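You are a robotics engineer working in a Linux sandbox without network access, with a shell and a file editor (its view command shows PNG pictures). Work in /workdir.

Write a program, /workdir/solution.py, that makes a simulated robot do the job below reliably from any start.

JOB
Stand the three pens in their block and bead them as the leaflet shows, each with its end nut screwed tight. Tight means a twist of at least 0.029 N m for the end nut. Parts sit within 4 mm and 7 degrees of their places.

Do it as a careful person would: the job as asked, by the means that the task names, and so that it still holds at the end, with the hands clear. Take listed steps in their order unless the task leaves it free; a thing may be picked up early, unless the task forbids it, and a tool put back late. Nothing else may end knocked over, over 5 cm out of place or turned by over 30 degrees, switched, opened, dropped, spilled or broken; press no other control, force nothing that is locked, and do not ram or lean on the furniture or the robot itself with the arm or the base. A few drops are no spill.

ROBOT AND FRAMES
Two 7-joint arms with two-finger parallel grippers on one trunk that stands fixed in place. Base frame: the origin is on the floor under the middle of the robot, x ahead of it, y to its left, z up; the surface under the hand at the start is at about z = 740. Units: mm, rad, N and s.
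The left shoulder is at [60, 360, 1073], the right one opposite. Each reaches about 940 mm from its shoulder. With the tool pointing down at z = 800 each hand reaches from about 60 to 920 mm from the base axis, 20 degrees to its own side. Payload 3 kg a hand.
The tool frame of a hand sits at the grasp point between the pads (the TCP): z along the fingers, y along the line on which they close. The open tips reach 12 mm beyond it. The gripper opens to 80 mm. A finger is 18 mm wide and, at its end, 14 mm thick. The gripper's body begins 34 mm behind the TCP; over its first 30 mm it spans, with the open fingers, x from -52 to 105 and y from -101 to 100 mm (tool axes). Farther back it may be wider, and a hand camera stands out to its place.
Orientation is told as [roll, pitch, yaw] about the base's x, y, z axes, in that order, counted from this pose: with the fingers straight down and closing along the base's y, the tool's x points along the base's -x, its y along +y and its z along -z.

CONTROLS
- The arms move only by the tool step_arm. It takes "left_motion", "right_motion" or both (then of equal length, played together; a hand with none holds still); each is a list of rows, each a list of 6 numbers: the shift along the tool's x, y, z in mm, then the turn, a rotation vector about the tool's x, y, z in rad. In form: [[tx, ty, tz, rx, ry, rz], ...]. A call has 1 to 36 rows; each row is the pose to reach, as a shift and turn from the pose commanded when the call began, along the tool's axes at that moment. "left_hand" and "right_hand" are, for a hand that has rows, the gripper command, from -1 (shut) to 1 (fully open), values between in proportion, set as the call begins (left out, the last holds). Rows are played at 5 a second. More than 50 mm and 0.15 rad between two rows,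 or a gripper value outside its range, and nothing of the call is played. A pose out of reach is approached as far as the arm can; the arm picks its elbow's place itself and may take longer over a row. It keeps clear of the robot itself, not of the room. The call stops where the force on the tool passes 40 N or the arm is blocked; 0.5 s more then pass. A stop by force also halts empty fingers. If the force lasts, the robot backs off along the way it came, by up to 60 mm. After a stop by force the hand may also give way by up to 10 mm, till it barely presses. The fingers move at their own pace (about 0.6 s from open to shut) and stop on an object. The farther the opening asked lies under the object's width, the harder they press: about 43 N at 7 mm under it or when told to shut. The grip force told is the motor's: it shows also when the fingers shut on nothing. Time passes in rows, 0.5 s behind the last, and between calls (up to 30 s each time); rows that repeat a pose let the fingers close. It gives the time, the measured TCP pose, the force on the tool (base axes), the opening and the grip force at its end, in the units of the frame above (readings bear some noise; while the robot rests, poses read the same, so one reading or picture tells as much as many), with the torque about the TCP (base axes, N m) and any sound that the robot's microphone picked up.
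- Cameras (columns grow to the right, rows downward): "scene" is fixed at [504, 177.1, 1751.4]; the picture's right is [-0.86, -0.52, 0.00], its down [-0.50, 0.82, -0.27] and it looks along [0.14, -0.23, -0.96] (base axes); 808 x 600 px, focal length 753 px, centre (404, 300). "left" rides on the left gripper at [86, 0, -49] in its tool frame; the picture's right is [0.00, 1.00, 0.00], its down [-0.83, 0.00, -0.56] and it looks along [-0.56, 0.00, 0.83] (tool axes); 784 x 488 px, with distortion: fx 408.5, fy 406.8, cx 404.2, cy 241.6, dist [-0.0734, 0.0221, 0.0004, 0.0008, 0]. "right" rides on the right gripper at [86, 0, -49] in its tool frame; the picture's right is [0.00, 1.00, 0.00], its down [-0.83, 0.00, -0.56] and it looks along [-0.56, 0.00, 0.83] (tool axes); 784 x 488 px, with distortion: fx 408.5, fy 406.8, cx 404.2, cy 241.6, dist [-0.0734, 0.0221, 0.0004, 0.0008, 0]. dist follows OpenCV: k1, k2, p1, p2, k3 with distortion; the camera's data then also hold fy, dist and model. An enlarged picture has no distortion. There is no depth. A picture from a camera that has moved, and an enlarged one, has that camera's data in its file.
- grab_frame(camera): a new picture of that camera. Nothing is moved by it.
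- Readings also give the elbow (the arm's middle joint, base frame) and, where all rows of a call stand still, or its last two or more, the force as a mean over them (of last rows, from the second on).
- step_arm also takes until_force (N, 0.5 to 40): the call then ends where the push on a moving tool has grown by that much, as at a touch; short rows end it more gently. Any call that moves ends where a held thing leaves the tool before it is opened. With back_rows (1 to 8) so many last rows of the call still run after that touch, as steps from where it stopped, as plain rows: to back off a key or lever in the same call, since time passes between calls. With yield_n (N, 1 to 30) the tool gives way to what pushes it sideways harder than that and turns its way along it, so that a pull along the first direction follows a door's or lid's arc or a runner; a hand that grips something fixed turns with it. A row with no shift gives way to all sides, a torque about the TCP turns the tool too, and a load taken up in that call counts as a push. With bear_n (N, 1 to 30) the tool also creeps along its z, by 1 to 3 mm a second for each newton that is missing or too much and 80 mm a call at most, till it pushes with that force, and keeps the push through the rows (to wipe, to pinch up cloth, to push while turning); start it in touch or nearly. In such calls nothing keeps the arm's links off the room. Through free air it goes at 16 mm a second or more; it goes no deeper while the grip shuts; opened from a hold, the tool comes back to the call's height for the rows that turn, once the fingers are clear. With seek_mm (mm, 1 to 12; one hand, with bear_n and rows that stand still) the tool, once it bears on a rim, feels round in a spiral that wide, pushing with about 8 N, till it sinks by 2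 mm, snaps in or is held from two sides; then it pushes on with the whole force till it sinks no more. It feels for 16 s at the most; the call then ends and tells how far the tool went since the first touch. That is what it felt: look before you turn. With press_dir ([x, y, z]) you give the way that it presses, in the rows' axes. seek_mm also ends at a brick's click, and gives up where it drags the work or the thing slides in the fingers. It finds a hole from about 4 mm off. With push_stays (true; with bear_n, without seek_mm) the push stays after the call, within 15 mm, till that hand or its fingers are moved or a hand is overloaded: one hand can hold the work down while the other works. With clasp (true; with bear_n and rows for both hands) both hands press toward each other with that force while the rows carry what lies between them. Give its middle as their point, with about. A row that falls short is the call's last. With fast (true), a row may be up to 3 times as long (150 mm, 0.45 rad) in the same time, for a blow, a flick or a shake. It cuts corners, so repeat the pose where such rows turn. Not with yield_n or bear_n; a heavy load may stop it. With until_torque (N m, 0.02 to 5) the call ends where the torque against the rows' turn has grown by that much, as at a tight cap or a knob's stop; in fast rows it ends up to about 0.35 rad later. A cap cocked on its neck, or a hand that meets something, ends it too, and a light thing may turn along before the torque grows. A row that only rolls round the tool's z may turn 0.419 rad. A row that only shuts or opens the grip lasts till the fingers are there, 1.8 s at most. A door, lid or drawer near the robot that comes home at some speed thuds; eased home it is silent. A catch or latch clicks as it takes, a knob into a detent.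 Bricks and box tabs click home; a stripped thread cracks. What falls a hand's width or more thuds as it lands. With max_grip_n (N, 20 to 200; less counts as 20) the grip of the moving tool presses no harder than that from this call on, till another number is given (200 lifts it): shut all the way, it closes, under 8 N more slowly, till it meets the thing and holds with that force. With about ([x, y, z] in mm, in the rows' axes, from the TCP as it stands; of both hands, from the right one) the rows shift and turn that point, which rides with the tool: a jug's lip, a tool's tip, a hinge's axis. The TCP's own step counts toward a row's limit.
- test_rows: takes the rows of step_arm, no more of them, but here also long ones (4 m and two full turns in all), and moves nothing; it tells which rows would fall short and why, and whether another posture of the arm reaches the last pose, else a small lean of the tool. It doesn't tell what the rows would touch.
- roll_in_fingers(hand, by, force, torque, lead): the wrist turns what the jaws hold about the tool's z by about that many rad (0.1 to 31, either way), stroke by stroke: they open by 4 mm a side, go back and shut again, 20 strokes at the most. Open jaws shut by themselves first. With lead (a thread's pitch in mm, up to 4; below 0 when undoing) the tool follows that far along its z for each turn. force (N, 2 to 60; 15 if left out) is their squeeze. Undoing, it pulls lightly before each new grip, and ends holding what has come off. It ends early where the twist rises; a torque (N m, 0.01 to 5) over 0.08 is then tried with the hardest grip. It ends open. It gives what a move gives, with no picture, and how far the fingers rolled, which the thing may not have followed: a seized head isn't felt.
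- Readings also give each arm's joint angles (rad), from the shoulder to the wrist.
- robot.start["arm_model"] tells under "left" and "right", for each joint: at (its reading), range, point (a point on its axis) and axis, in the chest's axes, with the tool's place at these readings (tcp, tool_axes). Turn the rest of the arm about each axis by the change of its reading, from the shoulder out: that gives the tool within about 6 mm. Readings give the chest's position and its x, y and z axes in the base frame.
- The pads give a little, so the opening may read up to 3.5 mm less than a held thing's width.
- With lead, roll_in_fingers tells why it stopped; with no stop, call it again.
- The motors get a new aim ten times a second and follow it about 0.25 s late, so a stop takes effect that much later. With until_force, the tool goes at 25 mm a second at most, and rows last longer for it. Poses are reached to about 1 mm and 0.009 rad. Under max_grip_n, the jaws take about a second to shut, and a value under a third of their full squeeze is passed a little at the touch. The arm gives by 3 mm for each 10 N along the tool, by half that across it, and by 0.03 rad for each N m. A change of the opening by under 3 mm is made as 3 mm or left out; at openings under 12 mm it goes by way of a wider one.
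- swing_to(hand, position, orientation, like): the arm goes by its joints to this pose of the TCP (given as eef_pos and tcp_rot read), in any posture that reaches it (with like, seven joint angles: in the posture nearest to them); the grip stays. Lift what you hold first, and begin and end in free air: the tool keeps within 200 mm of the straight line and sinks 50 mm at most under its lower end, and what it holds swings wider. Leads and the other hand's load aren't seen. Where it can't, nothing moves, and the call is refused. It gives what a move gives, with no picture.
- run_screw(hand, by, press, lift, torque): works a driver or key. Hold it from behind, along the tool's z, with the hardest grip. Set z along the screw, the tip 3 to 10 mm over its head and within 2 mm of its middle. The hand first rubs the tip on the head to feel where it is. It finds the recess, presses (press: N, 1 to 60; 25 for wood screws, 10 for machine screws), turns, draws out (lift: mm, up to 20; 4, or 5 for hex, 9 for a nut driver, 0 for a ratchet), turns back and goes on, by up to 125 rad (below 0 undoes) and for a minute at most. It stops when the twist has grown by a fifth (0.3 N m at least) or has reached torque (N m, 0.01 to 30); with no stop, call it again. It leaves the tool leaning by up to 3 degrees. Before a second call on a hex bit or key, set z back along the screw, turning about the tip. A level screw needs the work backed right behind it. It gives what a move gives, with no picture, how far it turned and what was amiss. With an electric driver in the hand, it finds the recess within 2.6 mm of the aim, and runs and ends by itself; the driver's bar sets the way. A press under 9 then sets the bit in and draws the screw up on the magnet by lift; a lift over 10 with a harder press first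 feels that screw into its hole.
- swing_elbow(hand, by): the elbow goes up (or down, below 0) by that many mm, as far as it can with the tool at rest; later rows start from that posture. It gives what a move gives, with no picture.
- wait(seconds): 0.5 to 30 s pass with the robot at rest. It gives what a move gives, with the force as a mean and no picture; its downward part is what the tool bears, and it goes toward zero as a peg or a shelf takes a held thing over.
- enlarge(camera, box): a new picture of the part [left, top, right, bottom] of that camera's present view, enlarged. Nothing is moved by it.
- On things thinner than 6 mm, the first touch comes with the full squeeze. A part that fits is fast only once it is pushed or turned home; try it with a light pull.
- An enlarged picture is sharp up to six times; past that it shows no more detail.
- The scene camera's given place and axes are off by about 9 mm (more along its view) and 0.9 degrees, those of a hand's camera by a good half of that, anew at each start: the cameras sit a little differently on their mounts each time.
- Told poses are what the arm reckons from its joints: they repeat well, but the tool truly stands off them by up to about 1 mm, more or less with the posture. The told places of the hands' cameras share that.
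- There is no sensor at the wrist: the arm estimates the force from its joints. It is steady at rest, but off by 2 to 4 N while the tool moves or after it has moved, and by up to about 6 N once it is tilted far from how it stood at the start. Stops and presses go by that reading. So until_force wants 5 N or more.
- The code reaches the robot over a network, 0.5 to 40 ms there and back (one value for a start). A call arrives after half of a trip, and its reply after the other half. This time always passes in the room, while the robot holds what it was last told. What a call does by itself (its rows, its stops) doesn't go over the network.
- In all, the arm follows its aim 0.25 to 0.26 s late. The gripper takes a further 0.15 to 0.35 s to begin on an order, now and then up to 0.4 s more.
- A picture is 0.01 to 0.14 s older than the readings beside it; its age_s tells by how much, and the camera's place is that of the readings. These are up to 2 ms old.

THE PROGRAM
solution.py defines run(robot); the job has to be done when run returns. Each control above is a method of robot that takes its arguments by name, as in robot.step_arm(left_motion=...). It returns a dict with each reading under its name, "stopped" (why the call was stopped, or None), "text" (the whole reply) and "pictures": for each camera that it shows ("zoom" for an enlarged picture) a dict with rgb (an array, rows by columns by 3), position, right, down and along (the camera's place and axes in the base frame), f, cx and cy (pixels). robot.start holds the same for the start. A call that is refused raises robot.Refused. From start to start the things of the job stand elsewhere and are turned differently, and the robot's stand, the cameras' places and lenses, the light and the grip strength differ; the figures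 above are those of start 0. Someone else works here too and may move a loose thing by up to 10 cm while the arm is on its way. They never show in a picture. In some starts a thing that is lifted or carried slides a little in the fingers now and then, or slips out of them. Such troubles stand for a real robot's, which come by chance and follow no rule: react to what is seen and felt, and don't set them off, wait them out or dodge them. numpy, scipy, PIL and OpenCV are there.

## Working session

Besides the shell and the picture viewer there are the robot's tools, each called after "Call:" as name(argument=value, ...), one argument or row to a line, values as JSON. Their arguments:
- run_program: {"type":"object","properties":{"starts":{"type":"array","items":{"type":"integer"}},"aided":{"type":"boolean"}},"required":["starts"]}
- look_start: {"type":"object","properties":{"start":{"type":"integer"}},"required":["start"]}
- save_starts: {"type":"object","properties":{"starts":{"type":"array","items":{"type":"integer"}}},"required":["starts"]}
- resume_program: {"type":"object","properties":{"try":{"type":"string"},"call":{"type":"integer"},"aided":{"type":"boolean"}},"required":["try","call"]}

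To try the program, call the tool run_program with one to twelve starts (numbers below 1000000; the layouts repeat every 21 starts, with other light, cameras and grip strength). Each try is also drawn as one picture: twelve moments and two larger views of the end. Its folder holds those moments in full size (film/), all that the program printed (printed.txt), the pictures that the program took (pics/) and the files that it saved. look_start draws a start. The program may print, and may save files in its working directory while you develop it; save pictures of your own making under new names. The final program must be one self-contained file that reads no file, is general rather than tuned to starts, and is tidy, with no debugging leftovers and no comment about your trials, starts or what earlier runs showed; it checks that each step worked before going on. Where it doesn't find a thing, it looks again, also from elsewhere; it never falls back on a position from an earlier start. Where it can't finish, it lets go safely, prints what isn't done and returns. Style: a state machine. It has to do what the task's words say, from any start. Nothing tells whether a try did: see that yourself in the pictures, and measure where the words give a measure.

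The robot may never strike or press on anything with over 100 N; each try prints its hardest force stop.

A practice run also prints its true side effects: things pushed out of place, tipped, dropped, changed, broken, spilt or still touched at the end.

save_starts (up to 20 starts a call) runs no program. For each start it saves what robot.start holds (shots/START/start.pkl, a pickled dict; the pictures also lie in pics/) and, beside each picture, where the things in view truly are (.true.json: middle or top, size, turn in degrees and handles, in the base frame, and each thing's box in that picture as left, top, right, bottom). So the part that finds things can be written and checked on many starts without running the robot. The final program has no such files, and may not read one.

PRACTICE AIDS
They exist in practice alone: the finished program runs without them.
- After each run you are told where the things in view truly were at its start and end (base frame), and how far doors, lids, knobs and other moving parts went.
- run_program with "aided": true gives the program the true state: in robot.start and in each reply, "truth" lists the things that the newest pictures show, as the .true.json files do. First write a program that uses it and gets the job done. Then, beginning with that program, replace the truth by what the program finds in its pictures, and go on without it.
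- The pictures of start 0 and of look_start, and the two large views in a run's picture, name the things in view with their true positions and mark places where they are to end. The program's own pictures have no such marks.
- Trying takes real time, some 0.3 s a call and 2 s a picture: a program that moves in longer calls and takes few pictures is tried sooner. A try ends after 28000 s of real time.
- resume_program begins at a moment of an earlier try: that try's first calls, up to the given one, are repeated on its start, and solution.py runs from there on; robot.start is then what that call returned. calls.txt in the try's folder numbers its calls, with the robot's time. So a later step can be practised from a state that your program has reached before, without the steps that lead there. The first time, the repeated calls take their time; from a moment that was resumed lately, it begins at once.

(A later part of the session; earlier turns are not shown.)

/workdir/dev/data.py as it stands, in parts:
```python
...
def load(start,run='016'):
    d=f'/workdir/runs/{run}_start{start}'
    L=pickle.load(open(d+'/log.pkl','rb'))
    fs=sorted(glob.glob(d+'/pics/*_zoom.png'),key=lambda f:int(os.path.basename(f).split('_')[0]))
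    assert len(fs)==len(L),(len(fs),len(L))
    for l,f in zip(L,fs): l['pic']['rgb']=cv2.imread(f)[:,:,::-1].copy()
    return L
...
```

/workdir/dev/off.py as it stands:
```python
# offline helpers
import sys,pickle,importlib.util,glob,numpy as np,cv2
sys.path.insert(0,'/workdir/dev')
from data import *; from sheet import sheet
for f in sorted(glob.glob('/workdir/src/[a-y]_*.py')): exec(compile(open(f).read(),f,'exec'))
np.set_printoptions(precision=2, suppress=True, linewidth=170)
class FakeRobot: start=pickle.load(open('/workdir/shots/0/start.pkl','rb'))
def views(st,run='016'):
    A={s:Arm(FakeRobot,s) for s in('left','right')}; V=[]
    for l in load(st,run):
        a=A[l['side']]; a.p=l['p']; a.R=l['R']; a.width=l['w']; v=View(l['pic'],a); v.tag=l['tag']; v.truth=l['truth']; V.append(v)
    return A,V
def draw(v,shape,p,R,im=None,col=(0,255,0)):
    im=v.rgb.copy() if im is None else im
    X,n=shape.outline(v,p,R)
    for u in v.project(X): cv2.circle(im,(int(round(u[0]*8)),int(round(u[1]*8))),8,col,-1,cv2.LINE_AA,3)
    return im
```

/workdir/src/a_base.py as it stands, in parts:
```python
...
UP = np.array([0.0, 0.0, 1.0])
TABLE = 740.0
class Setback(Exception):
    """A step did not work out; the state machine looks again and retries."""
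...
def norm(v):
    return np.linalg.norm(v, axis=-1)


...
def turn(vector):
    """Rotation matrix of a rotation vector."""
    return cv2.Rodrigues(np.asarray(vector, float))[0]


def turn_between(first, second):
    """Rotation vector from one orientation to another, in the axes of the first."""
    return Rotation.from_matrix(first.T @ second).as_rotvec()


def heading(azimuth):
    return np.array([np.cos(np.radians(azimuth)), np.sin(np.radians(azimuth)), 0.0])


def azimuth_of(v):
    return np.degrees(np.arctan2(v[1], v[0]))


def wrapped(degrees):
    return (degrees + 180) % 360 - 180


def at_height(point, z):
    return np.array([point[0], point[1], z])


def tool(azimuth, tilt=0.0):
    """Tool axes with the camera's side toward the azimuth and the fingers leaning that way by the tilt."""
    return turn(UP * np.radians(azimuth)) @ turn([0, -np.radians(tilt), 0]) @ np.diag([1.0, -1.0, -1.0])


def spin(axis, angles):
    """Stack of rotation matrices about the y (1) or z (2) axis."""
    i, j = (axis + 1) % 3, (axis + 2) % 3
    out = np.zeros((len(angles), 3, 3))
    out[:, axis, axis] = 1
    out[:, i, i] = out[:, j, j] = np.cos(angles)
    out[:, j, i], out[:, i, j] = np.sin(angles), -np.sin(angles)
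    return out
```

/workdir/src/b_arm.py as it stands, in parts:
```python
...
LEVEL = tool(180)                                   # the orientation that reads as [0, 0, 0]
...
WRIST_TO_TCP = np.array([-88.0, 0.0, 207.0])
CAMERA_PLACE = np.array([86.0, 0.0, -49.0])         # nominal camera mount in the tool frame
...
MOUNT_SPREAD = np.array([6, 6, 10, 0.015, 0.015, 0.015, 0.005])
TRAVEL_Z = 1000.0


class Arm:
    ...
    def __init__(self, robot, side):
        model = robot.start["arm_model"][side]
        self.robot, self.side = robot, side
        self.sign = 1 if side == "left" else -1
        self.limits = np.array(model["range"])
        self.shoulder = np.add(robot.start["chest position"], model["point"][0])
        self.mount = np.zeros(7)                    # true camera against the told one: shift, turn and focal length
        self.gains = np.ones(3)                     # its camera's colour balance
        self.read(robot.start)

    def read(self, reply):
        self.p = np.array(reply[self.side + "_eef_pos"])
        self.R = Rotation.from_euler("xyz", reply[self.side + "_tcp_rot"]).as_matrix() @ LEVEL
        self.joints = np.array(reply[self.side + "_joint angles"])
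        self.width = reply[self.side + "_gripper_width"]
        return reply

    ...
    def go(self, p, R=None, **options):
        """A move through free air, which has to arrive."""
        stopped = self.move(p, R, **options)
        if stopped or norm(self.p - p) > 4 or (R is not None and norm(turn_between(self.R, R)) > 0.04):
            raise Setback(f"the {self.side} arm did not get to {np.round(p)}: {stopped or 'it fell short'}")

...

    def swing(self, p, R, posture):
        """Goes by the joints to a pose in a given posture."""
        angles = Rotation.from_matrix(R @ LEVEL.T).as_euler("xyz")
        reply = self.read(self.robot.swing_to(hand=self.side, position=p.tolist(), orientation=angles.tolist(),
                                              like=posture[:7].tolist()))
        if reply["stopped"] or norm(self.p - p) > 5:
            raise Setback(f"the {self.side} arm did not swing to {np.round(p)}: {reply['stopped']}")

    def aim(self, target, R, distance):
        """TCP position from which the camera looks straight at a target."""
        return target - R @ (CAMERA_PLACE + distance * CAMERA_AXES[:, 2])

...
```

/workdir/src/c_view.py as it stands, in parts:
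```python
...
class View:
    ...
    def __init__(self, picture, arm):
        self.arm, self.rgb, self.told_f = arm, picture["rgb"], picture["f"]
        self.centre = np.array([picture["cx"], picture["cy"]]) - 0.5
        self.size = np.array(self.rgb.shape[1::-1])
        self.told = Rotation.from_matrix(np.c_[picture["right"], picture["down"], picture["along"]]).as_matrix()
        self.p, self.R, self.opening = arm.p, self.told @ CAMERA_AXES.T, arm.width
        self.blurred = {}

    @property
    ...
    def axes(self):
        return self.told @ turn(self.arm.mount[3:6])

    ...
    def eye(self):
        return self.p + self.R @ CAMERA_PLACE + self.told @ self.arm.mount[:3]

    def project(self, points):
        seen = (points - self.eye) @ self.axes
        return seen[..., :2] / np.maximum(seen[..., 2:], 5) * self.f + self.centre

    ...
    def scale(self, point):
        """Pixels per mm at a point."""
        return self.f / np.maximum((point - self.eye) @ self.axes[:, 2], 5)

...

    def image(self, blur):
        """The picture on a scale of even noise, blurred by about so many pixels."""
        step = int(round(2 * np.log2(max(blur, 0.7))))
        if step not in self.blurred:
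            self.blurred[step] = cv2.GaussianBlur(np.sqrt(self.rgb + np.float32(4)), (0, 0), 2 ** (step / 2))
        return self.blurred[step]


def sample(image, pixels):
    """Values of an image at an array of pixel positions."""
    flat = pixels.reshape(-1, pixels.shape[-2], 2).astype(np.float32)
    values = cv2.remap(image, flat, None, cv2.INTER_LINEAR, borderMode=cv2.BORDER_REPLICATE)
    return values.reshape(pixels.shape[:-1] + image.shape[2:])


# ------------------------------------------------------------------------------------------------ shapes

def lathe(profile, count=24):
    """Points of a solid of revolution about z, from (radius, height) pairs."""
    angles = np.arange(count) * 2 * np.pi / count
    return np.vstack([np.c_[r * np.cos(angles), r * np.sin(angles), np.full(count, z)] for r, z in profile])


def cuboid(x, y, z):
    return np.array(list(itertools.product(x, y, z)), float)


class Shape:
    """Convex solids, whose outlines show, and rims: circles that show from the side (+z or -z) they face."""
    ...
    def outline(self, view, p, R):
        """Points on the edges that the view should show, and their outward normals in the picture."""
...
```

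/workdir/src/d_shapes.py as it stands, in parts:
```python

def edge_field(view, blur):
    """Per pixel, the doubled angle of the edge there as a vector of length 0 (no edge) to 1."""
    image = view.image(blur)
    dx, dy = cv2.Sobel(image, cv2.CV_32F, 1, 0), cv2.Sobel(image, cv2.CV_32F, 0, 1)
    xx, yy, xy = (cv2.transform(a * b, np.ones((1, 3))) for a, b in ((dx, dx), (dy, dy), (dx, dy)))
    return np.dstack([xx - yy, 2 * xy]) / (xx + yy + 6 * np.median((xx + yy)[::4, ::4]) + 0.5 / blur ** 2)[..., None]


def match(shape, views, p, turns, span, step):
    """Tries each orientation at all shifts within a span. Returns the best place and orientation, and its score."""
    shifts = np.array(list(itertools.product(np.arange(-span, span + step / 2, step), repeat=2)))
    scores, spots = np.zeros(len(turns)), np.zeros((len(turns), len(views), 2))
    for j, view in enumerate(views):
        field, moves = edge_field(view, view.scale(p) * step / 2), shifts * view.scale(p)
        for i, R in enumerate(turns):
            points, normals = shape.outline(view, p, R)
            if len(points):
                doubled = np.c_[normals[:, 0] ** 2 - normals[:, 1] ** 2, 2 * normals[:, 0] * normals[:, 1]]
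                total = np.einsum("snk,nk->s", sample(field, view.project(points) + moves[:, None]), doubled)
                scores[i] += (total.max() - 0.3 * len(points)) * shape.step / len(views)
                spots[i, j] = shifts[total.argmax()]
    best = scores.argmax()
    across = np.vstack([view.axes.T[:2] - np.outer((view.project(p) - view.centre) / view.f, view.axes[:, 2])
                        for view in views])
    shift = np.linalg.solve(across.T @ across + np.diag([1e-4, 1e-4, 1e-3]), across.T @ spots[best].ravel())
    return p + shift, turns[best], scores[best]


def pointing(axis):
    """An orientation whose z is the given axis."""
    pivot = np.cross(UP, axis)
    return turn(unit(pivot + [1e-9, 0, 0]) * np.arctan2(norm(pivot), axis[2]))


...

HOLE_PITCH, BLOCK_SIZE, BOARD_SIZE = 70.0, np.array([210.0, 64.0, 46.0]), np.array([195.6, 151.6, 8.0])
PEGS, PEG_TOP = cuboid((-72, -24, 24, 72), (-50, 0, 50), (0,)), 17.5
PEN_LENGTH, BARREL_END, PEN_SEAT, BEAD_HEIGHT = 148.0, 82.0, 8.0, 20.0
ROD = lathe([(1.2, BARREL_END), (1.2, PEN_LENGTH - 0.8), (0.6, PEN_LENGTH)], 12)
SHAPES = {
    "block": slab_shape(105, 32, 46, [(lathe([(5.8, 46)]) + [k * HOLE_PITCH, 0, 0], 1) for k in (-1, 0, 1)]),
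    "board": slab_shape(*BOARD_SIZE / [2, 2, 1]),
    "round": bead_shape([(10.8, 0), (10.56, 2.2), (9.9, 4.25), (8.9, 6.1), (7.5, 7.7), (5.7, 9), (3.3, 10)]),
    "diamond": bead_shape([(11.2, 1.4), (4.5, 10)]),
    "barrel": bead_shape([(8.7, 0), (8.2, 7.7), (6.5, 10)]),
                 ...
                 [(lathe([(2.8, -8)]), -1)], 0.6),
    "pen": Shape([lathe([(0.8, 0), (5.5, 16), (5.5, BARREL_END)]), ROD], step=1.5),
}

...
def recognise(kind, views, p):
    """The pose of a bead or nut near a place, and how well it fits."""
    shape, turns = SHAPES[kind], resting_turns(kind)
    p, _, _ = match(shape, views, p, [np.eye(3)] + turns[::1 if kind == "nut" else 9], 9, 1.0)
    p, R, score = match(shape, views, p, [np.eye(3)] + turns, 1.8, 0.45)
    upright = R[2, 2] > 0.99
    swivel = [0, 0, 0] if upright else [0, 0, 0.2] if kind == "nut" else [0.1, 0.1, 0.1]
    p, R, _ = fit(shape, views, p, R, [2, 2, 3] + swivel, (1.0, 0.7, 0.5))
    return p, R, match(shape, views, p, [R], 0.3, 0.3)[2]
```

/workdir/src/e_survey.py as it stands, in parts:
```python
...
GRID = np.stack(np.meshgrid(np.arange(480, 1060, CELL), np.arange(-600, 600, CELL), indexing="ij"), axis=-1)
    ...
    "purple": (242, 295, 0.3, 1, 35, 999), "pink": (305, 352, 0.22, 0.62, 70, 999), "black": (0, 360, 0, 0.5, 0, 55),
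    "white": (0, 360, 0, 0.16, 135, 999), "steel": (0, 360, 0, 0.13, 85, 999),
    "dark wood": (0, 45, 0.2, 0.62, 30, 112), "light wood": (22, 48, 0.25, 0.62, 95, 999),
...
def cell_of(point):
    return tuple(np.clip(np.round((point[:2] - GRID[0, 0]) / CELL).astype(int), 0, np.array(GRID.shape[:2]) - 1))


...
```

```bash
cd /workdir; python3 - <<'EOF'
s=open('src/a_base.py').read()
s=s.replace('''def spin(axis, angles):''','''def attitude(R):
    """The azimuth and tilt of tool axes."""
    return azimuth_of(R[:, 1]) + 90, np.degrees(np.arctan2(R[2, 0], -R[2, 2]))


def distance_to_line(points, start, end):
    """Distances from points to a stretch of line."""
    share = np.clip((points - start) @ (end - start) / (norm(end - start) ** 2 + 1e-9), 0, 1)
    return norm(points - start - share[..., None] * (end - start))


def spin(axis, angles):''')
open('src/a_base.py','w').write(s)

s=open('src/b_arm.py').read()
s=s.replace("TRAVEL_Z = 1000.0\n","""SAFE_Z, SWING_Z = 935.0, 1020.0                     # TCP heights for straight moves and for swings over the pens
""")
s=s.replace('''        self.read(robot.start)
''','''        self.calibrated = False
        self.load = None                            # the Grasp with which it carries something
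        self.read(robot.start)
''',1)
a=s.index('    def swing(self'); b=s.index('    def aim(')
s=s[:a]+'''    def aloft(self, p, R):
        """A position within reach at swinging height, over p or nearer to the shoulder."""
        for back in range(0, 200, 15):
            high = at_height(p - back * heading(azimuth_of(p - self.shoulder)), max(p[2], SWING_Z))
            if self.posture(high, R)[0] is not None:
                return high
        return at_height(p, max(p[2], SWING_Z))

    def rise(self):
        if self.p[2] < SAFE_Z - 2:
            self.go(at_height(self.p, SAFE_Z))

    def travel(self, p, R):
        """Goes up, swings by the joints and comes down on a pose."""
        goal, high = self.posture(p, R)[0], self.aloft(p, R)
        if goal is None:
            raise Setback(f"the {self.side} arm can't reach {np.round(p)}")
        self.rise()
        if np.abs(goal[:7] - self.joints).max() > 0.7:
            if self.p[2] < SWING_Z - 5:
                self.go(self.aloft(self.p, self.R))
            angles = Rotation.from_matrix(R @ LEVEL.T).as_euler("xyz")
            reply = self.read(self.robot.swing_to(hand=self.side, position=high.tolist(), orientation=angles.tolist(),
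                                                  like=goal[:7].tolist()))
            if reply["stopped"] or norm(self.p - high) > 5:
                raise Setback(f"the {self.side} arm did not swing to {np.round(high)}: {reply['stopped']}")
        if p[2] < SAFE_Z and norm(self.p[:2] - p[:2]) + 100 * norm(turn_between(self.R, R)) > 6:
            self.go(at_height(p, SAFE_Z), R)
        self.go(p, R, rest=1)

    def course(self, p, R):
        """A function from 0 ... 1 to the poses of a straight move that turns the way the wrist has room for."""
        start, (azimuth, tilt), (last_azimuth, last_tilt) = self.p, attitude(self.R), attitude(R)
        goal = self.posture(p, R)[0]
        about = azimuth_of(p - self.shoulder) - azimuth_of(start - self.shoulder)
        about += 0 if goal is None else self.sign * np.degrees(goal[6] - self.joints[6])
        about += wrapped(last_azimuth - azimuth - about)
        return about, lambda share: (start + share * (p - start),
                                     tool(azimuth + share * about, tilt + share * (last_tilt - tilt)))

    def park(self):
        home = np.array([480.0, self.sign * 480.0, 1050.0])
        if norm(self.p - home) > 20:
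            self.travel(home, LEVEL)

'''+s[b:]
open('src/b_arm.py','w').write(s)

s=open('src/c_view.py').read()
s=s.replace("        self.blurred = {}\n","        self.images, self.fields = {}, {}\n")
a=s.index('    def image(self'); b=s.index('def sample(')
s=s[:a]+'''    def image(self, blur):
        """The picture on a scale of even noise, blurred by about so many pixels."""
        blur = 2 ** (round(2 * np.log2(max(blur, 0.7))) / 2)
        if blur not in self.images:
            self.images[blur] = cv2.GaussianBlur(np.sqrt(self.rgb + np.float32(4)), (0, 0), blur)
        return self.images[blur]

    def edge_field(self, blur):
        """Per pixel, the doubled angle of the edge there as a vector of length 0 (no edge) to 1."""
        blur = 2 ** (round(2 * np.log2(max(blur, 0.7))) / 2)
        if blur not in self.fields:
            dx, dy = (cv2.Sobel(self.image(blur), cv2.CV_32F, k, 1 - k) for k in (1, 0))
            xx, yy, xy = (cv2.transform(a * b, np.ones((1, 3))) for a, b in ((dx, dx), (dy, dy), (dx, dy)))
            floor = 6 * np.median((xx + yy)[::4, ::4]) + 0.5 / blur ** 2
            self.fields[blur] = np.float32(np.dstack([xx - yy, 2 * xy]) / (xx + yy + floor)[..., None])
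        return self.fields[blur]


'''+s[b:]
open('src/c_view.py','w').write(s)

s=open('src/d_shapes.py').read()
a=s.index('def edge_field'); b=s.index('def pointing')
s=s[:a]+'''def match(shape, views, p, turns, span, step):
    """Tries each orientation at all shifts within a span.

    Returns the best place and orientation, and how well the outline agrees with the edges there (0 to 1).
    """
    shifts = np.array(list(itertools.product(np.arange(-span, span + step / 2, step), repeat=2)))
    totals, counts, spots = np.zeros(len(turns)), np.zeros(len(turns)), np.zeros((len(turns), len(views), 2))
    for j, view in enumerate(views):
        field, moves = view.edge_field(view.scale(p) * step / 2), shifts * view.scale(p)
        for i, R in enumerate(turns):
            points, normals = shape.outline(view, p, R)
            if len(points):
                doubled = np.c_[normals[:, 0] ** 2 - normals[:, 1] ** 2, 2 * normals[:, 0] * normals[:, 1]]
                total = np.einsum("snk,nk->s", sample(field, view.project(points) + moves[:, None]), doubled)
                totals[i], counts[i], spots[i, j] = totals[i] + total.max(), counts[i] + len(points), shifts[total.argmax()]
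    best = (totals - 0.3 * counts).argmax()
    across = np.vstack([view.axes.T[:2] - np.outer((view.project(p) - view.centre) / view.f, view.axes[:, 2])
                        for view in views])
    shift = np.linalg.solve(across.T @ across + np.diag([1e-4, 1e-4, 1e-3]), across.T @ spots[best].ravel())
    return p + shift, turns[best], totals[best] / max(counts[best], 20)


'''+s[b:]
s=s.replace('''PEN_LENGTH, BARREL_END, PEN_SEAT, BEAD_HEIGHT = 148.0, 82.0, 8.0, 20.0
ROD = lathe([(1.2, BARREL_END), (1.2, PEN_LENGTH - 0.8), (0.6, PEN_LENGTH)], 12)
''','''CRADLE_SIZE = np.array([156.0, 96.0, 8.0])
PEN_LENGTH, BARREL_END, PEN_SEAT, PEN_GRIP, HOLE_DEPTH = 148.0, 82.0, 8.0, 58.0, 38.0
SEATS = (92.0, 112.0, 132.0, 151.0)                 # from the pen's tip to the middles of its beads and its nut
''')
s=s.replace('''HOLE_PITCH, BLOCK_SIZE''','''def rod(start):
    return lathe([(1.0, start), (1.0, PEN_LENGTH - 0.6), (0.5, PEN_LENGTH)], 12)


HOLE_PITCH, BLOCK_SIZE''',1)
s=s.replace('''    "pen": Shape([lathe([(0.8, 0), (5.5, 16), (5.5, BARREL_END)]), ROD], step=1.5),
''','''    "pen": Shape([lathe([(0.6, -1), (4.6, 11), (5.5, 18), (5.5, BARREL_END)]), rod(BARREL_END)],
                 [(lathe([(5.5, BARREL_END)]), 1)], 1.5),
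''')
s=s.replace("p, _, _ = match(shape, views, p, [np.eye(3)] + turns[::1 if kind == \"nut\" else 9], 9, 1.0)","p, _, _ = match(shape, views, p, [np.eye(3)] + turns[::1 if kind == \"nut\" else 9], 11, 1.0)")
s=s.replace("p, R, score = match(shape, views, p, [np.eye(3)] + turns, 1.8, 0.45)","p, R, _ = match(shape, views, p, [np.eye(3)] + turns, 1.8, 0.45)")
open('src/d_shapes.py','w').write(s)

s=open('src/e_survey.py').read()
s=s.replace('''"white": (0, 360, 0, 0.16, 135, 999), "steel": (0, 360, 0, 0.13, 85, 999),''','''"white": (0, 360, 0, 0.16, 135, 999), "grey": (0, 360, 0, 0.16, 85, 999), "wood": (5, 48, 0.25, 1, 0, 999),''')
open('src/e_survey.py','w').write(s)
EOF
cat > src/f_table.py <<'EOF'


# ------------------------------------------------------------------------ the things and the room around them

PATTERN = {"pink": ("white round", "red diamond", "yellow round"),     # from left to right, seen from the label
           "teal": ("blue barrel", "white diamond", "green round"),
           "black": ("orange round", "purple barrel", "pink diamond")}
WIDTH = {"round": 21.6, "diamond": 22.4, "barrel": 17.4, "nut": 13.0, "pen": 11.0, "block": 64.0}
HALF_HEIGHT = {"round": 10.0, "diamond": 10.0, "barrel": 10.0, "nut": 8.0}
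GRIP_HEIGHT = {"pen": PEN_GRIP, "block": 36.0}
LEAST_TILT, MOST_TILT = -25.0, 45.0                 # beyond these the hand's body meets the table before the fingers
HOLD_HEIGHT, STANDBY, THREAD_DEPTH, INSERT_DEPTH = 69.0, 75.0, 24.0, 18.0


def sheet_of_balls(size, z, radius):
    """Rows of x, y, z and radius that cover the top of a slab."""
    x, y = (np.linspace(radius - side / 2, side / 2 - radius, int(side / 8) + 1) for side in size[:2])
    return np.insert(cuboid(x, y, (z - radius,)), 3, radius, axis=1)


def string_of_balls(start, end, radius):
    return np.insert(cuboid((0,), (0,), np.linspace(start, end, int((end - start) / 5) + 1)), 3, radius, axis=1)


BALLS = {
    "block": sheet_of_balls(BLOCK_SIZE, 46, 3), "cradle": sheet_of_balls(CRADLE_SIZE + 6, 25, 4),
    "board": np.vstack([sheet_of_balls(BOARD_SIZE, 8, 3)] + [np.insert(PEGS + z * UP, 3, 2, axis=1) for z in (11, 15.5)]),
    "round": string_of_balls(0, 0, 11), "diamond": string_of_balls(0, 0, 11.3), "barrel": string_of_balls(-3, 3, 9),
    "nut": string_of_balls(-3, 2, 7), "pen": np.vstack([string_of_balls(4, 78, 5.5), string_of_balls(82, 147, 1.5)]),
    "beaded pen": np.vstack([string_of_balls(40, 80, 7), string_of_balls(90, 135, 14), string_of_balls(145, 148, 7)]),
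}


def balls_of(kind, p, R):
    return np.c_[BALLS[kind][:, :3] @ R.T + p, BALLS[kind][:, 3]]


def hand_boxes(opening):
    """Low and high corners, in the tool frame, of the finger tips, the fingers and the hand's body."""
    tips, fingers = opening / 2 + 15, opening / 2 + 26
    return np.array([[[-9, -tips, -6], [9, tips, 12]], [[-11, -fingers, -34], [11, fingers, -6]],
                     [[-52, -101, -100], [105, 101, -34]]])


def hand_depth(R):
    """How far the hand's lowest point lies under the TCP."""
    return (hand_boxes(20) * -R[2]).max(axis=1).sum(axis=1).max()


def clearance(p, R, opening, balls):
    """The least gap between the hand and any of the balls."""
    boxes, near = hand_boxes(opening), balls[norm(balls[:, :3] - p) < 220]
    beyond = np.abs(((near[:, :3] - p) @ R)[:, None] - boxes.mean(axis=1)) - np.ptp(boxes, axis=1) / 2
    return (norm(np.maximum(beyond, 0)) + np.minimum(beyond.max(axis=-1), 0) - near[:, 3:]).min(initial=50.0)


def reachable(arm, p, R, balls):
    """Whether the arm has an easy posture for a pose, with its links clear of the table and of the balls."""
    posture, strain = arm.posture(p, R)
    if strain > 6 or posture[12] < TABLE + 70:
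        return False
    joints = (p - 150 * R[:, 2], p - WRIST_TO_TCP[2] * R[:, 2], posture[10:13], posture[7:10])
    return all((distance_to_line(balls[:, :3], start, end) - balls[:, 3]).min(initial=np.inf) > 62
               for start, end in zip(joints, joints[1:]))


def fits(arm, p, R, opening, balls, margin):
    return clearance(p, R, opening, balls) > margin and reachable(arm, p, R, balls)


def gap_on_table(first, second):
    """The least gap between two sets of balls, seen from above."""
    return (norm(first[:, None, :2] - second[:, :2]) - first[:, 3:] - second[:, 3]).min(initial=np.inf)


class Thing:
    """Something on the table. Its place is None while it has to be looked for."""

    def __init__(self, colour, kind):
        self.colour, self.kind = colour, kind
        self.p, self.R = None, np.eye(3)
        self.placed, self.moves = False, 0

    def __str__(self):
        return f"{self.colour} {self.kind}" + " bead" * (self.kind in ("round", "diamond", "barrel"))

    @property
    def axis(self):
        return self.R[:, 2]

    @property
    def upright(self):
        return self.axis[2] > 0.99

    def point(self, height):
        return self.p + height * self.axis

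    def covers(self, point, size):
        return self.p is not None and (np.abs((point - self.p) @ self.R)[..., :2] < size[:2] / 2).all(axis=-1)

    def balls(self):
        return balls_of(self.kind, self.p, self.R)


class Pen(Thing):
    def __init__(self, colour, slot):
        super().__init__(colour, "pen")
        self.slot, self.tight = slot, False
        self.parts = [Thing(*name.split()) for name in PATTERN[colour]] + [Thing("steel", "nut")]

    def shape(self, count, pieces=5):
        """The topmost pieces of the standing pen with so many parts on it."""
        solids = [lathe([(5.5, HOLE_DEPTH + 1), (5.5, BARREL_END)])]
        solids += [SHAPES[part.kind].solids[0] + seat * UP for part, seat in zip(self.parts[:count], SEATS)]
        solids += [rod(SEATS[count] - 10)] if count < 4 else []
        return Shape(solids[-pieces:], step=0.8)


class Grasp:
    """A way to hold a thing: the tool's pose when it is taken, and the thing's pose in the tool frame."""

    def __init__(self, arm, thing, p, R):
        self.arm, self.thing, self.p, self.R = arm, thing, p, R
        self.offset, self.axes = (thing.p - p) @ R, R.T @ thing.R
        self.opening = min(WIDTH[thing.kind] + (16 if thing.kind in ("pen", "block") else 9), 80)
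        self.bias = np.zeros(3)                     # how far the camera misplaces the thing in the hand

    @property
    def upright_tilt(self):
        """The tool's tilt at which the thing stands upright."""
        return np.degrees(np.arctan2(self.axes[0, 2], -self.axes[2, 2]))

    def pose(self, p, azimuth, tilt=None):
        """The tool's pose that puts the thing at p."""
        R = tool(azimuth, self.upright_tilt if tilt is None else tilt)
        return p - R @ self.offset, R


class Table:
    """What is known about the table and the things on it, and plans for handling them."""

    def __init__(self, left, right):
        self.left, self.right = left, right
        self.block, self.board, self.cradle = Thing("pen", "block"), Thing("bead", "board"), Thing("pen", "cradle")
        self.pens = [Pen(colour, slot) for slot, colour in enumerate(PATTERN, -1)]
        self.parts = [pen.parts[layer] for layer in range(4) for pen in self.pens]
        self.inside = np.zeros(GRID.shape[:2])      # distance from the table's edge
        self.leaflet = np.zeros((0, 4))
        self.site = None                            # the block's pose for the work

    def loose(self, things):
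        return [thing for thing in things if not thing.placed and thing.p is not None]

    def seat(self, pen, site=None):
        """Where a pen's tip stands in the block."""
        p, R = site or (self.block.p, self.block.R)
        return p + pen.slot * HOLE_PITCH * R[:, 0] + PEN_SEAT * UP

    def approach(self, site=None):
        """The azimuth square to the block that leads away from the robot."""
        across = (site or (self.block.p, self.block.R))[1][:, 1]
        return azimuth_of(across * np.sign(across[0]))

    def obstacles(self, *skipped, site=None):
        """Balls for all that is on the table; with a site, as it will be once the pens stand in the block there."""
        things = self.loose([self.board, self.cradle] + self.parts + self.pens + [self.block] * (site is None))
        balls = [self.leaflet] + [thing.balls() for thing in things if thing not in skipped]
        balls += [balls_of("block", *site)] if site and self.block not in skipped else []
        balls += [balls_of("beaded pen", self.seat(pen, site), np.eye(3)) for pen in self.pens
                  if (site or pen.placed) and pen not in skipped]
        return np.vstack(balls)

    def floor_under(self, point):
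        raised = self.board.covers(point, BOARD_SIZE + 2) or self.cradle.covers(point, CRADLE_SIZE)
        return TABLE + BOARD_SIZE[2] * bool(raised and point[2] > TABLE + 12.5)

    def arms_for(self, point):
        return (self.left, self.right) if point[1] > 0 else (self.right, self.left)

    def vantage(self, target, distance, tilts=(0, 15, -12), arms=None, baseline=55.0):
        """An arm and a pose from which it sees a target freely, with room to step to both sides."""
        balls = self.obstacles()
        others = balls[norm(balls[:, :2] - target[:2]) > 16]
        others = others[others[:, 2] + others[:, 3] > target[2] + 14]
        for hidden, arm, turned, tilt in itertools.product((8, -9), arms or self.arms_for(target),
                                                           (180, 140, 220, 100, 260, 50, 310, 0), tilts):
            R = tool(azimuth_of(target - arm.shoulder) + turned, tilt)
            p = arm.aim(target, R, distance)
            sides = [p + k * baseline * R[:, 1] for k in (-1, 1)]
            gaps = [distance_to_line(others[:, :3], target, side + R @ CAMERA_PLACE) - others[:, 3] for side in sides]
            if np.min(gaps, initial=99) > hidden and all(fits(arm, side, R, 80, balls, 12) for side in sides):
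                return arm, p, R
        raise Setback(f"no arm can look at {np.round(target)}")

    def ways(self, thing):
        """Azimuths and tilts in which a thing can be gripped, each with a cost."""
        if thing.kind == "block":
            return [(azimuth_of(thing.R[:, 0]) + turned, 0, 0) for turned in (0, 180)]
        if thing.kind == "pen":
            slope = np.degrees(np.arcsin(thing.axis[2]))
            return [(azimuth_of(thing.axis), slope + tilt, abs(tilt + 12) / 10) for tilt in (-12, -6, 0, 5)]
        if thing.upright:
            return [(azimuth, tilt, abs(tilt) / 8) for azimuth in range(0, 360, 15) for tilt in (0, 12, -12, 24, -24)]
        ways, tipped = [], np.degrees(np.arccos(thing.axis[2]))
        for tilt in range(int(LEAST_TILT), int(MOST_TILT) + 1, 5):
            leans = [(0, tipped), (180, -tipped)] + [(0, tipped - 180), (180, 180 - tipped)] * (thing.kind != "nut")
            for turned, lean in leans:
                left_over = abs(tilt + lean - np.clip(tilt + lean, LEAST_TILT, MOST_TILT))
                if left_over < 23:
                    ways.append((azimuth_of(thing.axis) + turned, tilt, left_over / 4 + (abs(tilt) + abs(tilt + lean)) / 60))
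        return ways + [(azimuth_of(thing.axis) + turned, tilt, 20 + abs(tilt) / 8 + 3 * (turned % 90 > 0))
                       for turned in range(0, 360, 45) for tilt in (0, 12, -12, 24, -24)]

    def grasps(self, thing, site=None):
        """The grasps that are within reach and clear of all else, the best first."""
        anchor = thing.point(GRIP_HEIGHT.get(thing.kind, 0))
        floor = self.floor_under(anchor)
        balls = self.obstacles(thing, self.cradle if thing.kind == "pen" else None, site=site)
        balls = balls[(balls[:, 2] + balls[:, 3] > floor + 0.5) & (norm(balls[:, :2] - anchor[:2]) > 4)]
        found = []
        for azimuth, tilt, cost in self.ways(thing):
            R = tool(azimuth, tilt)
            lift = max(floor + 1.5 + hand_depth(R) - anchor[2], 0)
            p = anchor + lift * (UP - np.tan(np.radians(tilt / 2)) * heading(azimuth))
            gap = clearance(p, R, Grasp(None, thing, p, R).opening, balls)
            for rank, arm in enumerate([self.left] if thing.kind == "pen" else self.arms_for(anchor)):
                twist = abs(wrapped(azimuth - azimuth_of(anchor - arm.shoulder) - 180))
                if gap > 0.5 and lift < 11:
                    found.append((cost + 12 / min(gap, 12) + rank / 2 + twist / 180, Grasp(arm, thing, p, R)))
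        for _, grasp in sorted(found, key=lambda item: item[0]):
            if reachable(grasp.arm, grasp.p, grasp.R, balls) and reachable(grasp.arm, grasp.p + 170 * UP, grasp.R, balls):
                yield grasp

    def threading_azimuth(self, grasp, pen, site=None):
        """An azimuth in which the held part can be taken over a pen's rod and down along it, or None."""
        top, balls = self.seat(pen, site) + PEN_LENGTH * UP, self.obstacles(pen, site=site)
        easiest = azimuth_of(top - grasp.arm.shoulder) + 180
        for turned in sorted(range(-165, 181, 15), key=abs):
            p, R = grasp.pose(top, easiest + turned)
            stations = [p - THREAD_DEPTH * UP] + [p + 30 * UP + k * 45 * R[:, 1] for k in (-1, 1)]
            if all(fits(grasp.arm, station, R, 40, balls, 4) for station in stations):
                return easiest + turned
        return None

    def threading_grasp(self, part, site=None):
        """A grasp with which a part can go straight onto its pen, or None."""
        tried = set()
        for grasp in self.grasps(part, site) if part.upright else ():
            manner = (grasp.arm, round(grasp.upright_tilt))
            if manner not in tried and self.threading_azimuth(grasp, self.pen_of(part), site) is not None:
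                return grasp
            tried.add(manner)
        return None

    def pen_of(self, part):
        return next(pen for pen in self.pens if part in pen.parts)

    def setting_down(self, grasp):
        """The tool's pose that sets a held thing down on a free and handy spot, upright if that can be; or None."""
        thing, arm = grasp.thing, grasp.arm
        balls = self.obstacles(thing)
        if thing.kind == "block":
            turned = wrapped(azimuth_of(self.site[1][:, 0]) - azimuth_of(thing.R[:, 0]))
            p, R = grasp.pose(self.site[0], attitude(grasp.R)[0] + turned)
            return (p, R) if fits(arm, p, R, 80, balls, 1) else None
        tilt = wrapped(2 * grasp.upright_tilt) / 2 if thing.kind != "nut" else grasp.upright_tilt
        righted = thing.kind != "pen" and LEAST_TILT - 23 < tilt < MOST_TILT + 23 and abs(grasp.axes[1, 2]) < 0.2
        tilt = np.clip(tilt, LEAST_TILT, MOST_TILT) if righted else attitude(grasp.R)[1]
        tilt = grasp.upright_tilt - 90 if thing.kind == "pen" else tilt
        taken = np.vstack([self.obstacles(thing, site=self.site), balls])[::2]
        row = [self.seat(self.pens[k], self.site) * [1, 1, 0] for k in (0, 2)]
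        spots = cuboid(range(590, 800, 20), range(-440, 460, 20), (0,))
        spots = spots[(distance_to_line(spots, *row) > 135) & (norm(spots[:, :2] - arm.shoulder[:2]) < 730)]
        for spot in spots[np.argsort(norm(spots[:, :2] - grasp.p[:2]) + 0.5 * np.abs(spots[:, 0] - 660))]:
            if self.inside[cell_of(spot)] < 60 or gap_on_table(np.r_[spot, 0][None], taken) < 50:
                continue
            toward = azimuth_of(arm.shoulder - spot)
            first = attitude(grasp.R)[0] if righted else toward - azimuth_of(tool(0, tilt) @ grasp.axes[:, 2])
            for turned in sorted(range(-150, 181, 30), key=abs):
                R = tool(first + turned + 180 * (thing.kind == "pen"), tilt)
                hull = np.vstack(SHAPES[thing.kind].solids) @ grasp.axes.T + grasp.offset
                p = at_height(spot, TABLE + max(hand_depth(R) + 1.0, 0.4 - (hull @ R[2]).min()))
                lying = balls_of(thing.kind, p + R @ grasp.offset, R @ grasp.axes)
                if gap_on_table(lying, taken) > 25 and fits(arm, p, R, grasp.opening, balls, 8):
                    return p, R
        return None

    def moving_grasp(self, thing):
        """A grasp with which a thing can be put in a better place, or None."""
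        for grasp in itertools.islice(self.grasps(thing), 12):
            if self.setting_down(grasp) is not None:
                return grasp
        return None

    def holding_pose(self, pen, site=None):
        """The left tool's pose for holding a standing pen by its barrel."""
        azimuth = self.approach(site)
        return self.seat(pen, site) + HOLD_HEIGHT * UP - 4 * heading(azimuth), tool(azimuth, 88)

    def suits(self, site, margin):
        """Whether all of the work can be done with the block at a site."""
        block = balls_of("block", *site)
        fixed = self.obstacles(self.block, *self.parts)
        if min(self.inside[cell_of(ball)] for ball in block[::7]) < 12 + margin or not -12 < self.approach(site) < 24:
            return False
        if gap_on_table(block[::3], fixed[::2]) < 6 + margin:
            return False
        for pen in self.pens:
            p, R = self.holding_pose(pen, site)
            top = self.seat(pen, site) + 160 * UP
            beyond = top + (20 + margin) * heading(azimuth_of(top - self.right.shoulder))
            if not (fits(self.left, p, R, 40, fixed, margin) and fits(self.left, p - STANDBY * R[:, 2], R, 40, fixed, margin)
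                    and fits(self.right, beyond, LEVEL, 40, fixed, 60)):
                return False
        return all(next(self.grasps(pen, site), None) for pen in self.loose(self.pens))

    def choose_site(self):
        """The suitable pose of the block that needs the least rearranging."""
        block, parts = self.block, np.array([at_height(part.p, TABLE) for part in self.loose(self.parts)])
        sites = [((block.p, block.R), 0.0, 2)]
        for x, y, azimuth in itertools.product(range(600, 740, 12), range(-70, 130, 12), (-8, 0, 8, 16, 22)):
            along = azimuth_of(block.R[:, 0]) + wrapped(2 * (azimuth + 90 - azimuth_of(block.R[:, 0]))) / 2
            sites.append(((np.array([x, y, TABLE]), turn(UP * np.radians(along))),
                          3 + np.hypot(x - 650, y - 30) / 150 + abs(azimuth - 8) / 30, 10))

        def effort(item):
            (p, R), cost, _ = item
            near = distance_to_line(parts, p - HOLE_PITCH * R[:, 0], p + HOLE_PITCH * R[:, 0])
            return cost + np.clip((90 - near) / 30, 0, 1).sum()

        for site, _, margin in sorted(sites, key=effort):
            if self.suits(site, margin):
                return site
        raise Setback("there is no room for the block")
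EOF
cat > dev/plan_test.py <<'EOF'
import sys; sys.path.insert(0,'/workdir/dev')
from off import *
import time
L=pickle.load(open('/workdir/dev/layouts.pkl','rb'))
print({k:[n for n in L[k] if 'bead' not in n] for k in list(L)[:1]})
for k in (0,10,13): print({n:(t['centre'],t['yaw'],t['tilt']) for n,t in L[k].items() if 'nut' in n or (t['tilt'] and 'bead' in n)})
EOF
python3 dev/plan_test.py; sed -n 1,60p dev/maps.py | head -40
```

```text
{0: ['pen block', 'pink pen', 'teal pen', 'black pen', 'nut0', 'nut1', 'nut2']}
{'nut0': ([787.0, -274.0, 756.0], -94.0, 0), 'nut1': ([791.0, -226.0, 756.0], -94.0, 0), 'nut2': ([834.0, -341.0, 754.0], 91.0, 90)}
{'white round bead': ([608.0, -182.0, 750.0], -77.0, 40), 'nut0': ([742.0, -136.0, 756.0], -89.0, 0), 'nut1': ([740.0, -88.0, 756.0], -89.0, 0), 'nut2': ([843.0, -178.0, 747.0], 85.0, 90)}
{'green round bead': ([873.0, -147.0, 750.0], -41.0, 107), 'nut0': ([792.0, -306.0, 756.0], -95.0, 0), 'nut1': ([797.0, -258.0, 756.0], -95.0, 0), 'nut2': ([838.0, -358.0, 756.0], -95.0, 0)}
import pickle,numpy as np,cv2
L=pickle.load(open('dev/layouts.pkl','rb'))
col=dict(white=(255,255,255),red=(220,0,0),yellow=(255,220,0),blue=(0,60,255),green=(0,170,0),orange=(255,130,0),purple=(130,0,200),pink=(255,120,190),teal=(0,180,170),black=(0,0,0))
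s=0.5; ims=[]
def P(x,y): return (int((520-y)*s),int((950-x)*s))
for l in range(21):
    im=np.full((int(420*s),int(1020*s),3),170,np.uint8)
    for y in range(-400,501,100): cv2.line(im,P(950,y),P(530,y),(150,150,150) if y else (90,90,90))
    for x in range(600,901,100): cv2.line(im,P(x,520),P(x,-500),(150,150,150))
    for k,t in L[l].items():
        x,y,z=t['centre']; a=np.radians(t['yaw']); u=np.array([np.cos(a),np.sin(a)]); v=np.array([-u[1],u[0]])
        if k=='pen block':
            pts=[P(*(np.array([x,y])+i*105*u+j*32*v)) for i,j in((1,1),(1,-1),(-1,-1),(-1,1))]
            cv2.fillPoly(im,[np.array(pts)],(90,50,30)); cv2.line(im,pts[1],pts[2],(255,255,255),2)
        elif k.endswith('pen'):
            cv2.line(im,P(*(np.array([x,y])-74*v)),P(*(np.array([x,y])+74*v)),col[k.split()[0]],3)
        elif 'bead' in k:
            cv2.circle(im,P(x,y),6,col[k.split()[0]],-1)
            if z>755: cv2.circle(im,P(x,y),8,(120,70,0),1)
            if t['tilt']>3: cv2.putText(im,'T',P(x,y),0,0.5,(0,0,0),1)
        else: cv2.drawMarker(im,P(x,y),(0,0,0),cv2.MARKER_CROSS if t['tilt']<3 else cv2.MARKER_TILTED_CROSS,7)
    cv2.putText(im,str(l),(3,18),0,0.6,(0,0,0),2); cv2.rectangle(im,(0,0),(im.shape[1]-1,im.shape[0]-1),(0,0,0))
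    ims.append(im)
import sys; sys.path.insert(0,'dev')
from sheet import sheet
sheet(ims,3,'view/a.png')
```

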